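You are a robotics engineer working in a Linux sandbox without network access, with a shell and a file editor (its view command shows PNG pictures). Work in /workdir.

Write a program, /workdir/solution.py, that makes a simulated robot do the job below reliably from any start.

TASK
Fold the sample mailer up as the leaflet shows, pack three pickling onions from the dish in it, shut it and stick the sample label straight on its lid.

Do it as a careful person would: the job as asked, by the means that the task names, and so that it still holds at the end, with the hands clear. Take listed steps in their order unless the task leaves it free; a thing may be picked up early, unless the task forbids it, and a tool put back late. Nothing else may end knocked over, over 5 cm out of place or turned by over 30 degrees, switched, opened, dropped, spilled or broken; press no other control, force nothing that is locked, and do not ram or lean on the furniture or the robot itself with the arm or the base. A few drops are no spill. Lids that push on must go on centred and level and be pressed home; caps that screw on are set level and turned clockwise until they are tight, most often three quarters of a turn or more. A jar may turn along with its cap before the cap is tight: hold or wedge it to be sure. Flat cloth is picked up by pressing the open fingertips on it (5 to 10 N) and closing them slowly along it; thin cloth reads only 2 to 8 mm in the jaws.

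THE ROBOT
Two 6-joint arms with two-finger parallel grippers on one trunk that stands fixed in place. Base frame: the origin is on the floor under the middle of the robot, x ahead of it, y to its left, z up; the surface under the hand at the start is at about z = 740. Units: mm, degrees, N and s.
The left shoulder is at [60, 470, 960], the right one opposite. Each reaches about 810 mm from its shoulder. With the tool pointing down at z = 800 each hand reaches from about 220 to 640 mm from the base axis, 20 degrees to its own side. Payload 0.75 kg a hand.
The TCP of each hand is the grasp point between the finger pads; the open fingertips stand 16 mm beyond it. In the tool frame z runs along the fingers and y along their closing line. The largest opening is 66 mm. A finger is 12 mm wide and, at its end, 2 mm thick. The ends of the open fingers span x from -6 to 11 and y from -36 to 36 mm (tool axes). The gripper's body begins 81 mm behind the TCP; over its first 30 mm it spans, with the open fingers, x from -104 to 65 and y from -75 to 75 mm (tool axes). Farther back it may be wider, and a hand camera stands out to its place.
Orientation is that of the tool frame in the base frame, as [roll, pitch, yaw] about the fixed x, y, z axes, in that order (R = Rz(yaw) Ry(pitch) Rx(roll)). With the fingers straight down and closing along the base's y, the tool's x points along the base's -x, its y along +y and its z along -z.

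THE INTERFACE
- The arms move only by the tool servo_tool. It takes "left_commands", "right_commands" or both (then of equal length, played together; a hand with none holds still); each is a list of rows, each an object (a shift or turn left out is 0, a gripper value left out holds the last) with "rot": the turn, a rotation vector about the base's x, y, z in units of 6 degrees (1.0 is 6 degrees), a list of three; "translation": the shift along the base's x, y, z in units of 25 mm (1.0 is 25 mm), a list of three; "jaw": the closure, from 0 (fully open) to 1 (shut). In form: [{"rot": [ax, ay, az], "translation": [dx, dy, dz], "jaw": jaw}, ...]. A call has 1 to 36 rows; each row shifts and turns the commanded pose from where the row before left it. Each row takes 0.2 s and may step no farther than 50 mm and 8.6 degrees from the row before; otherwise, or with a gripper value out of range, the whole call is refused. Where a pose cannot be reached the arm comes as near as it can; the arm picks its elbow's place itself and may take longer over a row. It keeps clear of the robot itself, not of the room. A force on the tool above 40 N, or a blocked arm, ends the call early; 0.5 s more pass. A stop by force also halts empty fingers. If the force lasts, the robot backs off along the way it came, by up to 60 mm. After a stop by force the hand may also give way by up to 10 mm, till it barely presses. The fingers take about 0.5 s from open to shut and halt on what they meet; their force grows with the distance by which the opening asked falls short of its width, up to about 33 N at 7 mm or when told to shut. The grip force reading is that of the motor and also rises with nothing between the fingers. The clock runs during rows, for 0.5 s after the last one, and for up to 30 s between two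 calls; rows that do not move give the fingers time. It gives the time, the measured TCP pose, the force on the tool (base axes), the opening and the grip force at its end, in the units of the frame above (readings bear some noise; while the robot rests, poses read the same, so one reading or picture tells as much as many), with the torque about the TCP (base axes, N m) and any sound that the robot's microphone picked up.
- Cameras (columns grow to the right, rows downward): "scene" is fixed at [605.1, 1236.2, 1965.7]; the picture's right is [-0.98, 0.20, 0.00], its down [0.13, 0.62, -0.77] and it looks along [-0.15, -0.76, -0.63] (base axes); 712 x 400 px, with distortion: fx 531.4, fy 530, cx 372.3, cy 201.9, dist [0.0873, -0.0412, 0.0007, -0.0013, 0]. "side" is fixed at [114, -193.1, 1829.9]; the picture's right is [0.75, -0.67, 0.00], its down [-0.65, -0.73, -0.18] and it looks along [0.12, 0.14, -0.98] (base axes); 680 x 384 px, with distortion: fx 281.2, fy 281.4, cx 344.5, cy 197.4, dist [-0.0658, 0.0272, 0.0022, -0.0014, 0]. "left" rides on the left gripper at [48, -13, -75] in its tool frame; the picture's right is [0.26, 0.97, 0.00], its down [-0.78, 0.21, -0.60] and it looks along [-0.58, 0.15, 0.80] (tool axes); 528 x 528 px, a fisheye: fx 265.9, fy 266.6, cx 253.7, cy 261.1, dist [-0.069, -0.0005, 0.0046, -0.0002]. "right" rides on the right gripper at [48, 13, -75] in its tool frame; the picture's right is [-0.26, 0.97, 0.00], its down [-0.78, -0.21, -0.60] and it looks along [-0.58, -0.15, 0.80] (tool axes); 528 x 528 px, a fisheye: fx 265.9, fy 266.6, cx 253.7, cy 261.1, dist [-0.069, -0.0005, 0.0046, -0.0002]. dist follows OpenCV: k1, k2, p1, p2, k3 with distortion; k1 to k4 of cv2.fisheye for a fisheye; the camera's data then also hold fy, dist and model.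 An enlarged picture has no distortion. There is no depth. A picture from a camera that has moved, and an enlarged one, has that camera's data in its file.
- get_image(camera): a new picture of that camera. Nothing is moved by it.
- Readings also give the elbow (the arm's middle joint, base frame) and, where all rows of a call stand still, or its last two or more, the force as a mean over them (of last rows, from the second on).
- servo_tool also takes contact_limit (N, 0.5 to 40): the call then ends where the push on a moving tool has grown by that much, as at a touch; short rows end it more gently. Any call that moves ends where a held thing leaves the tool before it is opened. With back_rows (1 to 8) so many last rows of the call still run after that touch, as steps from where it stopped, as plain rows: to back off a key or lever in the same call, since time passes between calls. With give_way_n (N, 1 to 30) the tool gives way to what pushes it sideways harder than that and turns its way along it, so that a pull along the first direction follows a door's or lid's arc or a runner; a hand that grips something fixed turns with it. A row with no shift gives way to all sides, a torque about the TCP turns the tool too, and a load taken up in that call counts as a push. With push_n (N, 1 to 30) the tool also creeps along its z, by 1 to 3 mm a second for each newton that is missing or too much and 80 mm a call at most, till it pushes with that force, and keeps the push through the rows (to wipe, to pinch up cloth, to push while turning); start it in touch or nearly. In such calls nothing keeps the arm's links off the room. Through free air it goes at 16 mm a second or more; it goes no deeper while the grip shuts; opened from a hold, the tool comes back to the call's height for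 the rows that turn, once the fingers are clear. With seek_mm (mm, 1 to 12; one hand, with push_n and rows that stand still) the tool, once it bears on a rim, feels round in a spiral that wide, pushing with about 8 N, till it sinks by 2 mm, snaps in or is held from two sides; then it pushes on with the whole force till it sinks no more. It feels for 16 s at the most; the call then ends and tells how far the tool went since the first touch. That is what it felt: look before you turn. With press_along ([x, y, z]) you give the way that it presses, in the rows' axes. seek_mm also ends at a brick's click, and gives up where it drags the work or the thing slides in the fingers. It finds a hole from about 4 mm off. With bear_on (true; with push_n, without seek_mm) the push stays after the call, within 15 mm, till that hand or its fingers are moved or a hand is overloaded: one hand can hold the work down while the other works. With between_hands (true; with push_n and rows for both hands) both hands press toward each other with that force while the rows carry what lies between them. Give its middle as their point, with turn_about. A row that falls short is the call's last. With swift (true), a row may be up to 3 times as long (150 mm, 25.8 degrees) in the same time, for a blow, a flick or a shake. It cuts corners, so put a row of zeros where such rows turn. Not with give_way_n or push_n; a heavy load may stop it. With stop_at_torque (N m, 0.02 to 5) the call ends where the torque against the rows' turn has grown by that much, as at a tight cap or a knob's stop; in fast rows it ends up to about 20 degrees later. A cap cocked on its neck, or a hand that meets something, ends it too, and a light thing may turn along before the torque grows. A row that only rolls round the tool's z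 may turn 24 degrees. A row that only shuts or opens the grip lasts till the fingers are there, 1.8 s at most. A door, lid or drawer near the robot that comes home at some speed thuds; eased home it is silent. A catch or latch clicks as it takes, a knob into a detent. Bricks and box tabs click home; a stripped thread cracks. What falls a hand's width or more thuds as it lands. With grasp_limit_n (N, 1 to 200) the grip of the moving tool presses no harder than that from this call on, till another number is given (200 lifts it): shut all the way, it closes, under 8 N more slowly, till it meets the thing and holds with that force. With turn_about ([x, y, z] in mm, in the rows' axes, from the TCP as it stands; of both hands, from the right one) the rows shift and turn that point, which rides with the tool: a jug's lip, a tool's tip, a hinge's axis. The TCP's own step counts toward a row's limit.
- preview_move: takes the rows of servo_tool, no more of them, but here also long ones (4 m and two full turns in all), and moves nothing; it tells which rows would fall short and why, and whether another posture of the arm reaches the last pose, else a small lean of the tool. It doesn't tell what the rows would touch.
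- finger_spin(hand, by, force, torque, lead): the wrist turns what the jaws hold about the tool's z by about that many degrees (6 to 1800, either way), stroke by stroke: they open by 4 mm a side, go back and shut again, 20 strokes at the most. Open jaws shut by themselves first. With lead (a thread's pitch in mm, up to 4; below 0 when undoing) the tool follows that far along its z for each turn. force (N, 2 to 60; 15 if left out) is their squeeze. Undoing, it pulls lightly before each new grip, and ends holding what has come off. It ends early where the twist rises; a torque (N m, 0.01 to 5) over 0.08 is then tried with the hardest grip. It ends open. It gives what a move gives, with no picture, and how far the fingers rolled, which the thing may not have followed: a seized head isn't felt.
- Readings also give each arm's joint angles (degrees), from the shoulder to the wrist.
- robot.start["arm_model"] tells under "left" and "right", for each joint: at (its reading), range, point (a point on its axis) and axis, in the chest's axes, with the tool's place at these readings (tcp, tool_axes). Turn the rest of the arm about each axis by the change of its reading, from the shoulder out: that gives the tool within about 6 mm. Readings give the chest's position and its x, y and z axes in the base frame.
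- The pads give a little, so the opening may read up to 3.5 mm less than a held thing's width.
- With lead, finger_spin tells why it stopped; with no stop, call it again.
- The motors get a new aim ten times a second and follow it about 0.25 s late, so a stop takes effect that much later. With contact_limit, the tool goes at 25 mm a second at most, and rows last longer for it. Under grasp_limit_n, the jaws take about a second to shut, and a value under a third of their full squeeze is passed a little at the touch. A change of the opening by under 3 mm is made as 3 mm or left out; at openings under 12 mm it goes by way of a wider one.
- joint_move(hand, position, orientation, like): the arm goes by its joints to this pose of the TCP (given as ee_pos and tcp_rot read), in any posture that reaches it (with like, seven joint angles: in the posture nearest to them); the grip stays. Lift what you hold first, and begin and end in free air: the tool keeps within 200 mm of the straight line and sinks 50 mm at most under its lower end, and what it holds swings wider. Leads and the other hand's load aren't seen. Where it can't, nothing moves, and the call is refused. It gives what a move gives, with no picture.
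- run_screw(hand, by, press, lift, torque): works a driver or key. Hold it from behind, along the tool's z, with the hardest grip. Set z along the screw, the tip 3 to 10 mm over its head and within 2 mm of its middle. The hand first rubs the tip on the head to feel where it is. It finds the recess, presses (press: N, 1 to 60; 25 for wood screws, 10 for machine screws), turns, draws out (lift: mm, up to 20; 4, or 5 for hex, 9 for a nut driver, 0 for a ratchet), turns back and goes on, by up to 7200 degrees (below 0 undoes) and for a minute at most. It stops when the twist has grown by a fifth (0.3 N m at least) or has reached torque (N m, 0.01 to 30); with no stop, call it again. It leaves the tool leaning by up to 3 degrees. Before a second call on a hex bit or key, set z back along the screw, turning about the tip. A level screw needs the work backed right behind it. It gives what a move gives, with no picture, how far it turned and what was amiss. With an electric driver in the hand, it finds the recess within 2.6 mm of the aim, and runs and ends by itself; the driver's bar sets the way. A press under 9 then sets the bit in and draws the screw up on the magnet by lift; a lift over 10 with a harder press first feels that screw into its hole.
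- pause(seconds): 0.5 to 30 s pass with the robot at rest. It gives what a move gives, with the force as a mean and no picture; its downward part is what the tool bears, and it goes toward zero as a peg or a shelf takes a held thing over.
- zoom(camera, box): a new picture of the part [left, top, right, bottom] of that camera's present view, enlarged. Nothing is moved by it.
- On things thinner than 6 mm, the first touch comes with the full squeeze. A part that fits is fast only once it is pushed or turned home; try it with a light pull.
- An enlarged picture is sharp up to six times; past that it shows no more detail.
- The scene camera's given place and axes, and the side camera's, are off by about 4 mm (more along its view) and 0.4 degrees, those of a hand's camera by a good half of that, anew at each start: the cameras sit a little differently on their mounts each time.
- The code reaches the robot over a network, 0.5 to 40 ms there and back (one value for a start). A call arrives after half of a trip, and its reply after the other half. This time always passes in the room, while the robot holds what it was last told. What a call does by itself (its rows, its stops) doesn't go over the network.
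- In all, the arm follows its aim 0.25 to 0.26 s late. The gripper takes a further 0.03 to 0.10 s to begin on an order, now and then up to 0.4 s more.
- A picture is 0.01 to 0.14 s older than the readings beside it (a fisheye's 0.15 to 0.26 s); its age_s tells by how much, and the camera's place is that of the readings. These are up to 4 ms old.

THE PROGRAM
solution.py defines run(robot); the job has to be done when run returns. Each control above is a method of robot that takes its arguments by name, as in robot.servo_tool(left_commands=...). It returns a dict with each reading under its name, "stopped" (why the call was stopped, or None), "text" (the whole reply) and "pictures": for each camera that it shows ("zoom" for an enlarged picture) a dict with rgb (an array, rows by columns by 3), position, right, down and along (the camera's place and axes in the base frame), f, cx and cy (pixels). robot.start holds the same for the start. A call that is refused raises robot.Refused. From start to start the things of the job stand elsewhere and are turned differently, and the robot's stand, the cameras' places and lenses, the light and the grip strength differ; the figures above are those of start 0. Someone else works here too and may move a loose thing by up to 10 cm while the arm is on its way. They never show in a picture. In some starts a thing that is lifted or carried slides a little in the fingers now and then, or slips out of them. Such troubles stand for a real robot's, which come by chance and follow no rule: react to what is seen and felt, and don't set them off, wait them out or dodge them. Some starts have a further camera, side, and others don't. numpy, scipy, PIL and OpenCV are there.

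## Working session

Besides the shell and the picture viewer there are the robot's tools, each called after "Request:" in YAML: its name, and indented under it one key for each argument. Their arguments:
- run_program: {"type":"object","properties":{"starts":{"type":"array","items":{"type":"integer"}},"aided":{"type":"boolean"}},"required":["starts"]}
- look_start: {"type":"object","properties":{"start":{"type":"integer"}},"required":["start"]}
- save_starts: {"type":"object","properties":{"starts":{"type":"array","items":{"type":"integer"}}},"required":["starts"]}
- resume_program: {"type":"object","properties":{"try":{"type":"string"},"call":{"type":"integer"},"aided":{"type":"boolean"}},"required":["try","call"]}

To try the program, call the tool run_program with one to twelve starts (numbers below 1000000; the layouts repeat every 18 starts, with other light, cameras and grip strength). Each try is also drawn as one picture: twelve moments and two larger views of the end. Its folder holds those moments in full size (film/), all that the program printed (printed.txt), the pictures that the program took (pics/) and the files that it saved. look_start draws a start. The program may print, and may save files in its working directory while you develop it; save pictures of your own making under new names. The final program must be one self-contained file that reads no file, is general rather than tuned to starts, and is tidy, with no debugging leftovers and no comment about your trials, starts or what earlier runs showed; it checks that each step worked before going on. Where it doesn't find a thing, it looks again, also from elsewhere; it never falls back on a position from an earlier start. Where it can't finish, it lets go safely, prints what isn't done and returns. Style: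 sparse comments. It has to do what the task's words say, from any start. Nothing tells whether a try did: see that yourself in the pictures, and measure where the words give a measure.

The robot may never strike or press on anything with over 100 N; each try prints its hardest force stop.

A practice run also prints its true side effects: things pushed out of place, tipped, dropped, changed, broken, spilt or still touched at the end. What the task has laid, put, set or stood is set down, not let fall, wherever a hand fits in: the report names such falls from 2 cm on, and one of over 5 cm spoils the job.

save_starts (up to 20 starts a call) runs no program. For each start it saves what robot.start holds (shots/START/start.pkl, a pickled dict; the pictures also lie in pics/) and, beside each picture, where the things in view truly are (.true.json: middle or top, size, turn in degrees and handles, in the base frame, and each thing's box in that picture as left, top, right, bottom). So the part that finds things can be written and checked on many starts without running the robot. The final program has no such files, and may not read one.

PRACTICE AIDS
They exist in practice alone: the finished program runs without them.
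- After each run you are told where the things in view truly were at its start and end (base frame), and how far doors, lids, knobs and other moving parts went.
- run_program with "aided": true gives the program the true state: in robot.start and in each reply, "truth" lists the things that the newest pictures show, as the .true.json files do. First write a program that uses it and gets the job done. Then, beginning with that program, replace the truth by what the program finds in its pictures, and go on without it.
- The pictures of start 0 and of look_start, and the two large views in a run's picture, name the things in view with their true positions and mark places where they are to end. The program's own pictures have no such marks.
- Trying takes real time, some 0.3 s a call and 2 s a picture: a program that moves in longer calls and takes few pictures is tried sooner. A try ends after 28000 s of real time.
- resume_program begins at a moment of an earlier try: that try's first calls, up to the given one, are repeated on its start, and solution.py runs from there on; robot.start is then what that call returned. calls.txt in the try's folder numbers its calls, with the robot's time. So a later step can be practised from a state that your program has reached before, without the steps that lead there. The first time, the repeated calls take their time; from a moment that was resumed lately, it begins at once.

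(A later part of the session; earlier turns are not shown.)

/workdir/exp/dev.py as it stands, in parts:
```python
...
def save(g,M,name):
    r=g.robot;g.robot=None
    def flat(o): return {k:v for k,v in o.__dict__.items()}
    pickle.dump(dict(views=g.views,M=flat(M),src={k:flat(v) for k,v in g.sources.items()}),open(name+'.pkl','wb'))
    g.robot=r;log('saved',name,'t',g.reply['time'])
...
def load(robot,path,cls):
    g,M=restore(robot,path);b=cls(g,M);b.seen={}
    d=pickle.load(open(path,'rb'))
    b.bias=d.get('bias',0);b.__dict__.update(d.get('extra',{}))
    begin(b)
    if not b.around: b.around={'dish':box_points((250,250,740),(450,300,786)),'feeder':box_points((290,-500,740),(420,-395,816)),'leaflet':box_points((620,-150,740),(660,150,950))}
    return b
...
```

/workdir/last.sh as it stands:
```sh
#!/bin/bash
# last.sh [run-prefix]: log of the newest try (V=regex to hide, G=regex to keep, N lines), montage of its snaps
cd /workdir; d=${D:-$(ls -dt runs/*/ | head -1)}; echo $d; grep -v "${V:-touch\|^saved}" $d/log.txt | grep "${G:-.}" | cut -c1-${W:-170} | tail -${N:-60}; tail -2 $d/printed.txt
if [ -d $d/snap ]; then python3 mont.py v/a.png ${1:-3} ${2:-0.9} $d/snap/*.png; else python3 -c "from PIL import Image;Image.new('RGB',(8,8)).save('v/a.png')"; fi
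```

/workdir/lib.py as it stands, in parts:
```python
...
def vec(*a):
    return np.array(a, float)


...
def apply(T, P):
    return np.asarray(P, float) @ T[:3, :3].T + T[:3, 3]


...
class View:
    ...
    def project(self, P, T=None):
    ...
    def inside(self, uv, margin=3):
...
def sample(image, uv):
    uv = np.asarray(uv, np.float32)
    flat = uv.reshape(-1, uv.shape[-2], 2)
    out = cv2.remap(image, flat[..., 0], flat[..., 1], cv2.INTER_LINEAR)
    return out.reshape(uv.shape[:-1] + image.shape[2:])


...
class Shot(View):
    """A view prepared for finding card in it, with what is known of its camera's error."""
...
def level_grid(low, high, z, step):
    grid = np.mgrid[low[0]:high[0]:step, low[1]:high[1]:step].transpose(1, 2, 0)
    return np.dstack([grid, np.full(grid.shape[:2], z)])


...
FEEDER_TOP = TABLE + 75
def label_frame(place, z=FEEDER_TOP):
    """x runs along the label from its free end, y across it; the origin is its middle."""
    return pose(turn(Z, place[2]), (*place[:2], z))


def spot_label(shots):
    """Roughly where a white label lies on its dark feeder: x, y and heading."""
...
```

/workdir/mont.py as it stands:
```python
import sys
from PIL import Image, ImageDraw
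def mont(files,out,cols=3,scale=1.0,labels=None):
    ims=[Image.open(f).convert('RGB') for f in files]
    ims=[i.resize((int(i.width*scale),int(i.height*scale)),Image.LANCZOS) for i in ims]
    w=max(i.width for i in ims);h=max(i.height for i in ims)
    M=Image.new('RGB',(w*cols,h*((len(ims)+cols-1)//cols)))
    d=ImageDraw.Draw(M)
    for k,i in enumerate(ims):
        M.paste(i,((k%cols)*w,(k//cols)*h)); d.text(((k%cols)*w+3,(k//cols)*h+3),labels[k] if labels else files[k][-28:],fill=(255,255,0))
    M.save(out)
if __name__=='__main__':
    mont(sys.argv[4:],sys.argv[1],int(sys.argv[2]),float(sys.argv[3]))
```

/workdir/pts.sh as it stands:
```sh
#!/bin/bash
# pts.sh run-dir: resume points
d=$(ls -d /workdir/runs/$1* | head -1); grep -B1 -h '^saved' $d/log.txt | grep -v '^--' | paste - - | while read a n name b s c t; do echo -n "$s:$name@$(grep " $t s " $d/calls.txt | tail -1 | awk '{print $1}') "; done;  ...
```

```bash
cd /workdir && D=runs/117_start19 V="touch\|^saved\|^    \|confirm\|^bring\| bring " N=400 W=140 ./last.sh | sed -n '/side_wallL/,$p' | head -120; ./pts.sh 117_start19
```

```text
== 6 side_wallL
look37 loosen [381 -38 -92] err [2.3 1.2 0.1] sup 312 backearR=97/86 frontearR=98/90 topL=13/22~5 innerL=11/3~6
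swept o-0 t41 i10 at [379, -39, -92] 
look38 loosen [381 -37 -92] err [2.4 1.9 0.1] sup 327 front=72/74~1 back=80/81~0 backearR=97/86 frontearR=98/90 outerL=32/nan~1 topL=14/23 i
nudged f92 b81 at [379, -39, -92] 
nudged f88 b91 at [379, -39, -92] r:cam-lid -2
out o33 t24 i5 f88 b89 at [379, -39, -92] r:cam-lid 1
up o90 t25 i5 f88 b88 at [379, -39, -92] r:cam-lid 3
break o90 t99 i11 f88 b88 at [379, -39, -92] r:cam-lid 3
wide o90 t99 i45 f88 b88 at [379, -39, -92] l:lump-lid 4 r:cam-lid 3 hands 32
STOP stopped in row 6 (left hand): the held thing left the tool; the comman
pinch 21 o89 t76 i96 f88 b88 at [379, -40, -92] l:lump-lid 4 r:cam-lid 4 hands 33
pinch 9 o90 t71 i109 f87 b87 at [379, -39, -92] l:lump-lid 6 r:cam-lid 4 hands 28
drag 9 [-1.   0.9 20.1] o90 t75 i106 f87 b87 at [379, -39, -92] l:lump-lid 6 r:cam-lid 4 hands 28
HEARD click, click
eased 26 o90 t81 i99 f88 b88 at [379, -39, -92] l:lump-lid 4 r:cam-lid 4 hands 33
off o90 t81 i99 f88 b88 at [379, -39, -92] r:cam-lid 3
up o90 t81 i98 f88 b88 at [379, -39, -92] r:cam-lid 3
ridge [ 0.5 -4.5 -3.9] [-3.3  2.   9.8] o90 t81 i98 f88 b88 at [379, -39, -92] r:cam-lid 3
ridge [ 1.6 -4.9 -3.9] [-0.4 -1.8 12.9] o90 t82 i97 f88 b88 at [379, -39, -92] r:cam-lid 3
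ridge [ 1.6 -4.9 -4.2] [-1.4 -1.8 18.2] o90 t91 i89 f88 b88 at [379, -39, -92] r:cam-lid 3
look39 attempt [381 -38 -92] err [2.7 2.2 0.1] sup 473 front=87/nan~1 back=89/nan~0 frontearR=97/90 outerL=90/90~1 topL=92/91~5 innerL=95/na
== 7 side_wallR
look41 side_wall [384  48 -90] err [2.7 1.7 0.5] sup 409 innerL=94/89 backearL=84/90
look42 loosen [385  49 -90] err [ 2.7  1.8 -0. ] sup 299 topR=10/22~6 innerR=9/3~6 backearR=97/86 frontearR=97/90 innerL=94/88 backearL=84/9
look43 loosen [384  48 -90] err [ 1.9  2.  -0.1] sup 287 topR=14/23~6 innerR=13/5~6 innerL=94/88 backearL=84/90
swept o1 t38 i9 at [382, 46, -90] 
look44 loosen [384  48 -90] err [2.1 2.  0.2] sup 301 front=88/88~1 back=89/88~0 outerR=33/nan~2 innerR=14/5~3 innerL=94/87 backearL=84/90
out o33 t24 i5 f88 b88 at [382, 46, -90] 
up o90 t27 i5 f88 b88 at [382, 46, -90] 
break o90 t100 i13 f88 b88 at [383, 47, -89] 
wide o90 t99 i45 f88 b88 at [383, 47, -89] 
pinch 22 o89 t85 i82 f88 b88 at [383, 47, -89] 
pinch 16 o89 t74 i98 f88 b88 at [382, 47, -90] 
drag 14 [ 0.5  2.5 14.8] o90 t72 i102 f88 b88 at [382, 47, -90] 
HEARD click, click
eased 26 o90 t80 i99 f88 b88 at [382, 48, -90] 
off o90 t80 i99 f88 b88 at [382, 48, -90] 
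up o90 t80 i99 f88 b88 at [382, 48, -90] 
ridge [-0.1 -4.9 -3.4] [-3.1 -1.   9.2] o90 t81 i99 f88 b88 at [382, 48, -90] 
ridge [-1.3 -5.  -3.8] [-1.2  1.3 14.3] o90 t86 i94 f88 b88 at [382, 48, -90] 
ridge [-1.3 -4.8 -3.9] [-1.7  1.6 18.8] o90 t95 i85 f88 b88 at [382, 48, -90] 
look45 attempt [370 -36 -90] err [ 1.8  1.2 -0.2] sup 383 front=88/nan~1 back=89/nan~0 outerR=90/90~1 topR=88/95~8 innerR=70/nan~8 frontearR
== 8 pack_one
onions [array([502.3, 255.7, 763. ]), array([353.9, 289.2, 763. ]), array([428.8, 275.4, 763. ])]
onion [502.3 255.7 763. ] [502.6 257.5 763. ] [[351.0, 291.0, 763.0], [499.0, 258.0, 764.0], [426.0, 280.0, 765.0]]
grip 38.8 7.8 [-3.   1.1 -3.6]
look46 put [370 -36 -90] err [ 2.3  0.6 -0.3] sup 356 topR=88/95 innerR=70/85 backearR=97/90 frontearR=98/90 innerL=95/87 backearL=83/90
set [-0.   0.5 -0.3]  at [368, -37, -90] 
packed [array([-44.2,   5. ,  23. ])]
look47 attempt [370 -36 -90] err [ 2.1  1.  -0.2] sup 389 topR=88/95 innerR=70/85 frontearR=97/90 innerL=95/87 backearL=84/90
== 9 pack_one
onions [array([353.8, 289.3, 763. ]), array([427.9, 274.6, 763. ])]
onion [427.9 274.6 763. ] [429.3 273.6 763. ] [[377.0, 6.0, 763.0], [426.0, 280.0, 765.0], [351.0, 291.0, 763.0]]
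grip 38.4 7.1 [-0.9  2.9 -0.9]
look48 put [370 -36 -90] err [ 2.2  0.6 -0.2] sup 322 topR=88/95 innerR=70/85 backearR=97/90 backearL=84/90
set [ 0.7 -1.3  1.7]  at [368, -37, -90] 
packed [array([43.9,  4.8, 23. ]), array([-47.9,   7.3,  23. ])]
look49 attempt [370 -36 -90] err [ 1.9  1.1 -0.2] sup 391 topR=88/95 innerR=70/85 backearR=97/90 frontearR=97/90 innerL=95/87
== 10 pack_one
onions [array([353.9, 289.3, 763. ])]
onion [353.9 289.3 763. ] [354.  288.4 763. ] [[377.0, 6.0, 763.0], [379.0, -81.0, 764.0], [351.0, 291.0, 763.0]]
grip 39.8 7.7 [-0.3  1.1 -0.6]
look50 put [370 -36 -90] err [ 2.4  0.7 -0.3] sup 348 topR=88/95 innerR=70/85 backearR=97/90 innerL=95/87
set [ 3.3 -0.8 10.9]  at [368, -37, -90] 
packed [array([ 0.1, 23.1, 23. ]), array([45.8, 10.8, 23. ])]
look51 attempt [370 -36 -90] err [ 2.1  0.8 -0.2] sup 390 topR=88/95 innerR=70/85 frontearR=97/90 innerL=95/87
== 11 pack_one
onions []
TROUBLE no more onions are to be seen pack_one
look52 attempt [370 -36 -90] err [ 1.9  1.3 -0.2] sup 391 topR=88/95 innerR=70/85 backearR=97/90 frontearR=97/90 innerL=95/87
== 12 pack_one
onions []
TROUBLE no more onions are to be seen pack_one
look53 attempt [370 -36 -90] err [ 1.9  1.4 -0.2] sup 398 topR=88/95 innerR=70/85 backearR=97/90 frontearR=97/90 innerL=95/87
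== 13 pack_one
onions []
TROUBLE no more onions are to be seen pack_one
look54 attempt [370 -36 -90] err [ 2.   1.3 -0.2] sup 394 topR=88/95 innerR=70/85 backearR=97/90 frontearR=97/90 innerL=95/87
== 14 pack_one
onions []
TROUBLE no more onions are to be seen pack_one
look55 attempt [370 -35 -90] err [ 1.9  1.6 -0.2] sup 392 topR=88/95 innerR=70/85 backearR=97/90 frontearR=97/90 innerL=95/87
GAVE UP no more onions are to be seen pack>attempt
TIMES 1303 cpu 73 {'servo_tool': (598, 1004), 'get_image': (198, 143), 'zoom': (114, 69), 'pause': (8, 15)}
END t 1071.2
  label end [ 0.1 -1.  -0.8] 65.6 [(array([348.9, -66.4,  75. ]), 12, 0, [814.0, 816.0])] 
{'at': (368.0, -37.0, 741.0, -90.0, 0), 'tilt': 0, 'frontearR': 89.5, 'innerR': 84.6, 'topR': 94.8, 'outerR': 89.6, 'wingL': 1.0, 'front': 8
Not done: packing the onions, shutting the lid, sticking on the label (no more onions are to be seen).
s1:raise_back@40 s2:raise_front@204 s3:square_back@281 s4:earsL@324 s5:earsR@390 s6:side_wallL@454 s7:side_wallR@571 s8:pack_one@675 s9:pack_one@715 s10:pack_one@751 s11:pack_one@785 s12:pack_one@815 s13:pack_one@849 s14:pack_one@881 
```

```bash
cd /workdir && for s in 31 40; do D=runs/117_start$s V="touch\|^saved\|^    \|confirm\|^bring\| bring " N=400 W=120 ./last.sh | sed -n '/side_wallL/,$p' | head -24; ./pts.sh 117_start$s; done; ./pts.sh 117_start7
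```

```text
== 7 side_wallL
look33 loosen [383 -58 -91] err [-1.6 -0.4  0.2] sup 365 topL=13/5~5 innerL=13/23~6
swept o72 t13 i38 at [385, -59, -91] 
look34 loosen [384 -57 -91] err [-1.2  1.8  0.1] sup 386 front=73/75~1 back=83/83~0 outerL=30/nan~1 topL=14/7 innerL=18/
nudged f92 b83 at [385, -59, -91] 
nudged f90 b92 at [385, -59, -91] l:cam-innerL 1 r:cam-wingR -1
out o32 t7 i24 f89 b92 at [385, -59, -91] r:cam-wingR -1
STOP stopped in row 18 (right hand): the force on the tool passed its limit
up o66 t7 i20 f89 b78 at [389, -61, -93] 
break o91 t33 i20 f89 b78 at [389, -61, -94] 
STOP stopped in row 4 (left hand): the force on the tool passed its limit a
wide o91 t52 i23 f89 b78 at [390, -62, -94] 
STOP stopped in row 3 (left hand): the force on the tool passed its limit a
pinch 37 o81 t66 i44 f88 b80 at [392, -63, -95] 
STOP stopped in row 6 (left hand): the held thing left the tool; the comman
pinch 10 o90 t70 i110 f88 b82 at [392, -63, -95] hands 31
drag 10 [ 1.8 -0.7 19. ] o90 t70 i110 f88 b82 at [392, -63, -95] hands 29
eased 26 o90 t64 i109 f84 b82 at [391, -62, -94] hands 36
off o51 t38 i62 f84 b82 at [391, -62, -94] 
up o80 t46 i71 f84 b82 at [391, -62, -94] 
ridge [-1.3 -0.5 -0.6] [-4.3  3.  13.2] o80 t44 i75 f84 b83 at [391, -62, -94] 
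ridge [-0.6 -0.5 -0.4] [-2.4  0.8 16.2] o82 t38 i85 f84 b83 at [391, -62, -94] r:cam-wingR 12
ridge [-0.6 -0.5 -0.6] [ 0.5 -1.3 19.6] o82 t37 i89 f84 b84 at [391, -62, -94] r:cam-wingR 11
STOP stopped in row 13 (left hand): the force on the tool passed its limit 
s1:raise_back@43 s2:raise_front@162 s3:square_back@244 s4:square_back@311 s5:earsL@346 s6:earsR@387 s7:side_wallL@435 s8:side_wallL@581 s9:side_wallL@721 
== 7 side_wallL
look35 loosen [383 -66 -91] err [-4.1 -6.2 -0.5] sup 333 topL=2/17~5 innerL=26/9~6
swept o72 t31 i17 at [387, -60, -90] 
look36 loosen [383 -66 -91] err [-4.4 -6.3 -0.5] sup 335 front=75/77~1 back=80/80~0 outerL=33/nan~2 topL=2/18 innerL=25/
nudged f92 b80 at [387, -60, -90] hands 37
nudged f91 b92 at [387, -60, -90] l:cam-innerL -2 r:cam-lid 0
out o32 t18 i10 f91 b89 at [387, -60, -90] r:cam-wingR 5
up o90 t22 i10 f91 b89 at [387, -60, -90] r:cam-lid 6
break o90 t98 i18 f91 b89 at [387, -60, -90] r:cam-lid 6
wide o89 t97 i48 f91 b88 at [387, -61, -90] l:lump-lid 4 r:cam-lid 6 hands 26
STOP stopped in row 6 (left hand): the held thing left the tool; the comman
pinch 21 o89 t74 i98 f91 b88 at [388, -60, -90] l:lump-lid 6 r:cam-lid 6 hands 29
pinch 15 o89 t73 i99 f91 b88 at [388, -60, -90] l:lump-lid 7 r:cam-lid 6 hands 22
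drag 15 [-3.5  5.8 21.9] o89 t73 i99 f91 b88 at [388, -60, -90] l:lump-lid 7 r:cam-lid 6 hands 22
eased 26 o89 t73 i100 f91 b88 at [388, -60, -90] l:lump-lid 7 r:cam-lid 6 hands 30
off o89 t73 i100 f91 b88 at [388, -60, -90] r:cam-lid 6
up o82 t56 i59 f91 b88 at [388, -61, -90] r:cam-lid 6
ridge [-1.3 -1.3 -3.5] [-1.7  2.1  6.4] o82 t49 i78 f91 b88 at [388, -61, -90] r:cam-lid 6
ridge [-1.5 -1.4 -2.5] [-2.   2.  15.2] o83 t50 i78 f91 b88 at [388, -61, -90] r:cam-lid 6
ridge [-0.9 -1.2 -2.5] [-2.9  1.  19.1] o83 t51 i79 f91 b88 at [388, -61, -90] r:cam-lid 6
STOP stopped in row 11 (left hand): the force on the tool passed its limit 
wide o83 t24 i97 f91 b92 at [390, -63, -92] l:lump-tuck 11 r:cam-lid -1
STOP stopped in row 4 (right hand): the force on the tool passed its limit 
pinch 40 o86 t-10 i132 f91 b92 at [393, -65, -92] l:lump-tuck 5 r:cam-lid -3 hands 38
s1:raise_back@43 s2:raise_front@168 s3:raise_front@268 s4:square_back@310 s5:earsL@375 s6:earsR@421 s7:side_wallL@470 s8:side_wallL@618 s9:side_wallL@773 
s1:raise_back@44 s2:raise_front@164 s3:raise_front@261 s4:square_back@303 s5:square_back@340 s6:earsL@375 s7:earsR@445 s8:side_wallL@515 s9:side_wallL@672 s10:side_wallL@789 
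```

```bash
cd /workdir && sed -n 1,60p src/c_model.py; for s in 88; do D=runs/117_start$s V="^saved\|confirm\|^bring" N=400 W=150 ./last.sh | tail -32; done; D=runs/117_start63 N=20 ./last.sh
```

```text
CARD = 3.0


def blank_panels():
    """Panels of the flat blank: parent, a point on the crease, the way out, outline."""
    def both(half):
        return half + [(-u, v) for u, v in half[::-1]]

    notch = [(10 * cos(a), -121.4 + 10 * sin(a)) for a in (0, 30, 60, 89)]
    panels = {
        "base": (None, (0, 0), (0, 1), both([(98.3, -56.5), (98.3, 56.5)])),
        "front": ("base", (0, -56.5), (0, -1), both(notch[::-1] + [(95, -121.4), (95, -56.5)])),
        "back": ("base", (0, 56.5), (0, 1), both([(95, 56.5), (95, 121.4)])),
        "lid": ("back", (0, 121.4), (0, 1), both([(87.3, 121.4), (87.3, 231.2)])),
        "tuck": ("lid", (0, 231.2), (0, 1), both(
            [(82.3, 231.2), (82.3, 268), (80.3, 277), (76, 283), (70, 287.5), (62, 289.3)])),
    }
    ear = [(95, 58.8), (143.5, 58.8), (147, 62), (147, 103), (123.5, 117.6), (95, 119)]
    wing = [(87.3, 123), (101.7, 126.7), (113.3, 133.7), (123.3, 143), (135, 156.3),
            (142.5, 170), (142.5, 203.5), (87.3, 223.3)]
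    for s, side in ((1, "R"), (-1, "L")):
        for name, parent, u, outline in (
                ("outer", "base", 98.3, [(98.3, -57.7), (163.2, -57.7), (163.2, 57.7), (98.3, 57.7)]),
                ("top", "outer" + side, 163.2, [(163.2, -54), (170.1, -53.6), (170.1, 53.6), (163.2, 54)]),
                ("inner", "top" + side, 170.1, [(170.1, -53.6), (234.3, -50.7), (234.3, 50.7), (170.1, 53.6)]),
                ("backear", "back", 95, ear),
                ("frontear", "front", 95, [(a, -b) for a, b in ear[::-1]]),
                ("wing", "lid", 87.3, wing)):
            panels[name + side] = (parent, (s * u, 0), (s, 0), [(s * a, b) for a, b in outline[::s]])
    return panels


PANELS = blank_panels()
CREASES = list(PANELS)[1:]


def hinge(at, out, angle):
    c, s, d, p = cos(angle), sin(angle), vec(*out, 0), vec(*at, 0)
    R = np.eye(3) + (c - 1) * (np.outer(d, d) + np.outer(Z, Z)) + s * (np.outer(Z, d) - np.outer(d, Z))
    return pose(R, p - R @ p)


def panel_frames(angles):
    """Where each panel lies in the mailer's frame (u right, v back, w up). "tilt" lifts all before the back wall."""
    tilt = angles.get("tilt", 0)
    frames = {"base": pose(p=(0, 0, CARD / 2)) @ hinge((0, 56.5), (0, -1), tilt)}
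    for name in CREASES:
        parent, at, out, _ = PANELS[name]
        frames[name] = frames[parent] @ hinge(at, out, angles.get(name, 0) + tilt * (name == "back"))
    return frames


def in_outline(name, q, margin=0.0):
    mask = OUTLINE_DEPTH[name]
    i = np.clip(np.rint(q[..., 1] + 130).astype(int), 0, mask.shape[0] - 1)
    j = np.clip(np.rint(q[..., 0] + 245).astype(int), 0, mask.shape[1] - 1)
    return mask[i, j] > margin


   touch left [ 4.8  2.1  0.3 -1.5 -1.2] xy [2.  0.4] [-2.1  1.6  4.7]
   touch press 9 [(array([ 0.1,  2. , 12.2]), np.float64(-0.2)), (array([ 2.8, -3.5,  9.4]), np.float64(0.5))]
look19 bring [379 -54 -90] err [ 2.5 -0.6  0.8] sup 472 frontearL=-0/-20
   touch right [6.8 1.1 1.1 0.9] xy [0.3 1.7] [-5.6 -4.5  8.9]
   touch press 10 [(array([-2.5,  0.3, 13.9]), np.float64(0.2))]
   touch press 14 [(array([ 3.1,  4.6, 16.9]), np.float64(0.3))]
   touch press 18 [(array([ 2.3,  1.8, 22.1]), np.float64(0.4))]
STOP stopped in row 3 (left hand): the force on the tool passed its limit a
TROUBLE a hand met something on its way: stopped in row 3 (left hand): the force on the tool passed its limit at 42 N (the readings are from after the
look21 attempt [381 -59 -90] err [ 2.7 -0.8 -0. ] sup 472 front=72/nan~1 back=85/nan~0 backearL=-25/nan~1 frontearL=14/-18~6
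== 5 earsL
   touch right [ 6.6  1.6  0.2 -0.1 -0.5] xy [1.7 1. ] [-5.9 -5.7  9.8]
   touch press 10 [(array([ 2.5,  3.5, 13.7]), np.float64(0.0))]
   touch press 14 [(array([ 2.7,  4.7, 16.7]), np.float64(0.0))]
   touch press 18 [(array([ 4.5,  6. , 21.4]), np.float64(0.1))]
STOP stopped in row 3 (left hand): the force on the tool passed its limit a
TROUBLE a hand met something on its way: stopped in row 3 (left hand): the force on the tool passed its limit at 40 N (the readings are from after the
look23 attempt [381 -64 -90] err [ 3.1 -0.2  0.2] sup 476 front=71/nan~1 back=84/nan~0 backearL=-25/nan~2 frontearL=14/-18~6
== 6 earsL
   touch right [4.8 0.5 0.3 0.2] xy [-2.3 -0.1] [-6.9 -5.9  9.5]
   touch press 10 [(array([ 2.8,  2.4, 12.1]), np.float64(0.2))]
   touch press 14 [(array([ 3.9,  2.8, 20.3]), np.float64(0.3))]
   touch press 18 [(array([-0.6,  0.7, 21. ]), np.float64(0.2))]
STOP stopped in row 3 (left hand): the force on the tool passed its limit a
TROUBLE a hand met something on its way: stopped in row 3 (left hand): the force on the tool passed its limit at 40 N (the readings are from after the
look25 attempt [383 -69 -90] err [ 3.7 -0.   0.4] sup 473 front=71/nan~1 back=83/nan~0 backearL=-25/nan~2 frontearL=14/-17~5
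GAVE UP a hand met something on its way: stopped in row 3 (left hand): the force on the tool passed its limit at 40 N (the readings are from after the
TIMES 538 cpu 38 {'servo_tool': (264, 403), 'get_image': (74, 58), 'zoom': (54, 32), 'pause': (1, 2)}
END t 475.0
  label end [ 0.5 -1.6 -2.2] 32.0 [(array([369.6, -66.1,  75. ]), 24, 0, [814.0, 816.0])] 
{'at': (379.0, -69.0, 741.0, -90.0, 0), 'tilt': 0, 'innerR': -0.0, 'topR': 0.5, 'outerR': 0.1, 'innerL': 0.1, 'backearR': -23.3, 'frontearR': -16.8, '
Not done: folding the mailer, packing the onions, shutting the lid, sticking on the label (a hand met something on its way: stopped in row 3 (left hand): the force on the tool passed its limit at 40 N (the readings are from after the stop); the commanded pose is now the measured one).
runs/117_start63
changed 0.0000
calib [278.4 -51.5 -60.7] 2156.8 2.8 (274.0, -52.0, 741.0, -61.0, 0) [-0.8  0.2 -0.4  0.3  0.7  0.1 -0.8  2.9  1.8 -0.3  0.   0. ] [-0.2 -0.1  0.5  0.4 -2.3 -0.9  3.2 -0.
onions [array([315.4, 300.6, 763. ]), array([460.8, 253.7, 763. ]), array([388.5, 274.1, 763. ])]
label [ 544.  -526.7  -46.8] 0.1
label [ 444.7 -210.4   26.7] 0.2
label [ 398.7 -197.    22.7] 0.1
GAVE UP there is no label on the feeder survey>find_label
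TIMES 67 cpu 9 {'servo_tool': (23, 32), 'get_image': (24, 18), 'zoom': (4, 2)}
END t 51.9
  label end [-1.   0.5 -1.5] 66.0 [(array([366.2, -71.9,  75. ]), -52, 0, [814.0, 816.0])] 
{}
Not done: folding the mailer, packing the onions, shutting the lid, sticking on the label (there is no label on the feeder).
```

```bash
cd /workdir && cat src/d_things.py; ls runs/117_start63/pics | tail -12; python3 mont.py v/a.png 3 0.8 $(ls runs/117_start63/pics/*right*.png | tail -4 | head -3); grep -n "grasp_limit_n" runs/081*/solution.py | tail -5; grep -n "grasp_limit_n" runs/104*/solution.py | tail -12
```

```text
def level_grid(low, high, z, step):
    grid = np.mgrid[low[0]:high[0]:step, low[1]:high[1]:step].transpose(1, 2, 0)
    return np.dstack([grid, np.full(grid.shape[:2], z)])


def onion_colour(shot, mailer):
    """Where a picture is yellower than the mailer's card."""
    uv = shot.project(mailer.points())[None]
    hues = sample(shot.hue, uv)[shot.inside(uv) & (sample(shot.card, uv) > 0.5)]
    hue = np.median(hues) if len(hues) > 40 else 0.55
    return shot.card * np.clip((shot.hue - hue - 0.04) / 0.06, 0, 1) * np.clip((shot.light - 0.2) / 0.15, 0, 1)


def find_onions(shots, mailer):
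    """The middles of the onions in view, the surest first."""
    grid = level_grid((130, -440), (660, 600), TABLE + 23, 2.0)
    onion, table = np.zeros((2, *grid.shape[:2]))
    for shot in shots:
        uv = shot.project(grid)
        weight = shot.inside(uv) * (1 if shot.fisheye else 0.4)
        onion += weight * sample(onion_colour(shot, mailer), uv)
        table += weight * sample(shot.clear, uv)
    mask = onion / (onion + 2 * table + 0.1)
    r = 2 * np.hypot(*np.mgrid[-20:21, -20:21])
    disc, ring = r < 19, (r > 28) & (r < 40)
    score, found = cv2.filter2D(mask, -1, disc / disc.sum() - ring / ring.sum()), []
    while score.max() > 0.3:
        middle = grid[np.unravel_index(score.argmax(), score.shape)]
        score[np.linalg.norm(grid - middle, axis=2) < 34] = 0
        for _ in range(3):
            near = mask * (np.linalg.norm(grid - middle, axis=2) < 23)
            middle = np.tensordot(near, grid) / near.sum()
        found.append(middle)
    return found


FEEDER_TOP = TABLE + 75


def label_frame(place, z=FEEDER_TOP):
    """x runs along the label from its free end, y across it; the origin is its middle."""
    return pose(turn(Z, place[2]), (*place[:2], z))


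def spot_label(shots):
    """Roughly where a white label lies on its dark feeder: x, y and heading."""
    grid = level_grid((120, -600), (560, -180), FEEDER_TOP, 3.0)
    cells = np.mgrid[-110:111:3, -110:111:3, 0:1].reshape(3, -1).T
    maps = []
    for shot in shots:
        uv = shot.project(grid)
        maps.append(np.where(shot.inside(uv), np.clip(sample(shot.light, uv), 0.35, 0.75) * 5 - 2.75, 0))
    best = (0.45, None)
    for heading in range(-60, 61, 6):
        a, b, _ = (cells @ turn(Z, heading)).T.reshape(3, 74, 74)
        white = (np.abs(a) < 42) & (np.abs(b) < 27)
        dark = (a > -15) & (a < 90) & (np.abs(b) < 55) & ((a > 48) | (np.abs(b) > 33))
        score = sum(np.maximum(np.minimum(cv2.filter2D(m, -1, white / white.sum()), cv2.filter2D(m, -1, -1.0 * dark / dark.sum())), 0)
                    for m in maps)
        if score.max() > best[0]:
            best = score.max(), vec(*grid[np.unravel_index(score.argmax(), score.shape)][:2], heading)
    return best[1]


def fit_label(shots, place, z=FEEDER_TOP, reach=12):
    """The place near this one at which the label's outline parts white from darker ground, and how clearly it does."""
    along, across = np.arange(-42, 43, 3.0), np.arange(-27, 28, 3.0)
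    rim = np.array([(a, 30 * s, 0, 0, s, 0) for a in along for s in (1, -1)] + [(45 * s, b, 0, s, 0, 0) for b in across for s in (1, -1)])
    for step, width in ((reach / 4, 3.0), (1.0, 1.5), (0.3, 1.0)):
        offsets = np.mgrid[-4:5, -4:5, -4:5].reshape(3, -1).T * (step, step, min(step, 2.0))
        frames = np.array([label_frame(place + d, z) for d in offsets])
        inner, outer = (np.einsum("kij,nj->kni", frames[:, :3, :3], rim[:, :3] + k * rim[:, 3:]) + frames[:, None, :3, 3]
                        for k in (-width, width))
        score = 0
        for shot in shots:
            a, b, blue = shot.project(inner), shot.project(outer), shot.colour[..., 2]
            score = score + np.mean(np.clip(sample(blue, a) - sample(blue, b), -0.1, 0.4) * shot.inside(b), 1)
        place = place + offsets[score.argmax()]
    return place, score.max() / 0.4
052_right.json
052_right.png
059_right.json
059_right.png
060_left.json
060_left.png
061_scene.json
061_scene.png
062_zoom.json
062_zoom.png
063_zoom.json
063_zoom.png
852:        rig.move({hand: [(at(length + 6, angle), 0, np.zeros(3)), at(length + 16, angle)]}, speed=4, grasp_limit_n=200)
991:            rig.move({hand: [self.roll_pose(side, *p, 0, 26)] * 2}, speed=4, spin=4, grasp_limit_n=20)
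1142:    g.move({L:[at(72,35,0,36,0,26),at(58,25,0,48,0,26),at(56,16,0,48,0,26)]},speed=4,grasp_limit_n=200);say('loose')
1144:        g.move({L:[at(100-gap-(gap<9)*5,16,0,gap,0,26)]*4},speed=4,grasp_limit_n=25);say(str(gap))
1147:    g.move({L:[at(85,16,0,22,0,26)]*4},speed=5,grasp_limit_n=200);say('open')
1034:        rig.move({hand: [(hand.aimed, 1, push(0) - down * Z) for down in np.repeat((3, 2, 1, 0), 3)]}, grasp_limit_n=force)
1045:        rig.move({hand: [(at(length + 6, angle), 0, np.zeros(3)), at(length + 16, angle)]}, speed=4, grasp_limit_n=200)
1291:            rig.move(path(*[(u, 17, tilt, gap, 26)] * 3), speed=4, grasp_limit_n=25)
1295:                rig.move(path(*[(91, 17 - down / 3, 0, 0, 26, 0, down)] * 3), grasp_limit_n=200)
1297:        rig.move(path((91, 17, 0, 0, 26), *[(80, 17, 0, 32, 26)] * 4), speed=8, grasp_limit_n=200)
1309:        rig.move({hand: [self.roll_pose(side, 92, 30, 0, 4, 26)] * 5}, grasp_limit_n=15)
1312:        rig.move({hand: [(hand.aimed, 1, -14 * Z)] * 2}, grasp_limit_n=200)
```

View /workdir/v/a.png

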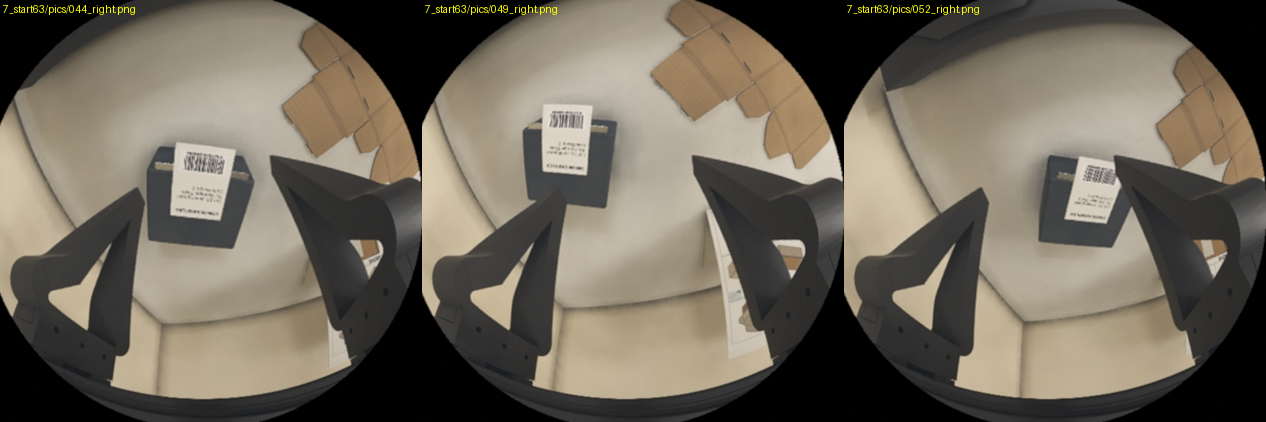

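```bash
cd /workdir && sed -n 1,75p src/d_fit.py; cat runs/117_start63/pics/044_right.json | head -c 600
```

```text
class Shot(View):
    """A view prepared for finding card in it, with what is known of its camera's error."""

    def __init__(self, picture, source=None, sigma=(0.7, 0.2)):
        super().__init__(picture)
        self.given, self.source, self.sigma = self.T, source, np.repeat(sigma, 3)
        self.state = source.state() if source else None
        self.place()
        self.balance()

    def place(self):
        """Puts the camera where the calibration of its source says."""
        self.start, self.pivot, self.basis = self.given, self.given[:3, 3], None
        if self.source:
            self.start, self.pivot, self.basis = self.source.camera(self.given, self.state)
        self.T, self.error = self.start, np.zeros(6)

    def table_colour(self):
        grid = np.mgrid[190:620:8, -480:480:8, TABLE:TABLE + 1].reshape(3, -1).T
        uv = self.project(grid)
        seen = sample(self.rgb, uv[None])[0][self.inside(uv)]
        if len(seen) < 30:
            seen = self.rgb[::8, ::8].reshape(-1, 3)
        return np.maximum(np.median(seen[seen[:, 2] >= np.percentile(seen[:, 2], 97) * 0.75], 0), 1)

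    def balance(self):
        white = self.source.white if self.source and self.source.white is not None else self.table_colour()
        self.colour = c = cv2.GaussianBlur(self.rgb.astype(np.float32), (0, 0), 0.7) / np.float32(white)
        self.light = c.mean(2)
        self.warm = c[..., 0] - c[..., 2]
        soft = cv2.GaussianBlur(c, (0, 0), 0.8)
        self.ratio = 2 * (soft[..., 0] - soft[..., 2]) / (soft[..., 0] + soft[..., 2] + 0.08)
        self.card = np.clip((self.ratio - 0.2) / 0.16, 0, 1)
        self.clear = (1 - self.card) * np.clip((self.light - 0.33) / 0.12, 0, 1)
        self.hue = (soft[..., 1] - soft[..., 2]) / np.maximum(soft[..., 0] - soft[..., 2], 0.05)

    def moved(self, error):
        R = from_rotvec(error[3:])
        return pose(R, self.pivot + error[:3] - R @ self.pivot) @ self.start


class Mailer:
    """Where the mailer stands and how far each crease is folded."""

    def __init__(self, x, y, yaw, angles=None):
        self.place = vec(x, y, yaw)
        self.angles = dict.fromkeys(CREASES + ["tilt"], 0.0)
        self.angles.update(angles or {})

    def copy(self):
        return Mailer(*self.place, self.angles)

    @property
    def T(self):
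        return pose(turn(Z, self.place[2]), (*self.place[:2], TABLE))

    def frames(self):
        T = self.T
        return np.array([T @ F for F in panel_frames(self.angles).values()])

    def points(self):
        return np.vstack([apply(F, P) for F, P in zip(self.frames(), PANEL_GRID)])


def first_hit(frames, origin, points, skip):
    """For each line of sight, the nearest panel crossed and how far along (1 is at the point)."""
    near, which = np.full(len(points), np.inf), np.full(len(points), -1)
    for k, name in enumerate(PANELS):
        to_panel = inv(frames[k])
        o = apply(to_panel, origin)
        d = apply(to_panel, points) - o
        t = -o[2] / np.where(np.abs(d[:, 2]) < 1e-9, 1e-9, d[:, 2])
        hit = (t > 0) & (t < near) & (skip != k) & in_outline(name, o + d * t[:, None])
        near[hit], which[hit] = t[hit], k
{"position": [289.3, -372.5, 1017.2], "right": [0.2657, 0.9638, -0.0229], "down": [0.7918, -0.2046, 0.5755], "along": [0.55, -0.171, -0.8175], "f": 265.9, "cx": 253.7, "cy": 261.1, "fy": 266.6, "dist": [-0.069, -0.0005, 0.0046, -0.0002], "model": "fisheye", "age_s": 0.212}
```

```bash
cd /workdir && sed -n 1,68p src/b_cam.py | grep -n "def \|class " ; grep -n "def inside" -A14 src/b_cam.py; cat > tlab.py <<'E'
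import sys,json,glob,pickle
from lib import *
from PIL import Image
def pic(p):
    d=json.load(open(p[:-4]+'.json'));d['rgb']=np.array(Image.open(p).convert('RGB'));return d
for p in sorted(glob.glob('runs/117_start63/pics/*right.png'))[-4:-1]:
    s=Shot(pic(p));
    grid = level_grid((120, -600), (560, -180), FEEDER_TOP, 3.0)
    uv=s.project(grid);L=sample(s.light,uv)*s.inside(uv)
    Image.fromarray(np.uint8(np.clip(L*200,0,255))).resize((420,440)).save('v/l_'+p[-13:])
    F=label_frame(vec(395,-406,-23))
    print(p[-13:],spot_label([s]),[round(float(sample(s.light,s.project(apply(F,q)[None,None]))[0,0]),2) for q in ((10,0,0),(-40,20,0),(60,0,0),(30,45,0),(-60,0,0))])
E
python3 tlab.py; python3 mont.py v/a.png 3 0.8 v/l_0*
```

```text
2:class View:
5:    def __init__(self, picture):
14:    def project(self, P, T=None):
34:    def rays(self, pixels, T=None):
50:    def on_level(self, pixels, z):
54:    def inside(self, uv, margin=3):
63:def sample(image, uv):
54:    def inside(self, uv, margin=3):
55-        h, w = self.rgb.shape[:2]
56-        ok = (uv[..., 0] > margin) & (uv[..., 0] < w - 1 - margin)
57-        ok &= (uv[..., 1] > margin) & (uv[..., 1] < h - 1 - margin)
58-        if self.fisheye:
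59-            ok &= np.linalg.norm((uv - self.c) / self.f, axis=-1) < 0.98
60-        return ok
61-
62-
63-def sample(image, uv):
64-    uv = np.asarray(uv, np.float32)
65-    flat = uv.reshape(-1, uv.shape[-2], 2)
66-    out = cv2.remap(image, flat[..., 0], flat[..., 1], cv2.INTER_LINEAR)
67-    return out.reshape(uv.shape[:-1] + image.shape[2:])
68-
044_right.png [ 396. -408.  -24.] [0.93, 1.21, 0.39, 0.41, 0.96]
049_right.png [ 399. -414.  -24.] [1.12, 1.19, 0.38, 0.4, 1.01]
052_right.png [ 390. -408.  -24.] [0.99, 0.33, 0.38, 0.4, 0.95]
```

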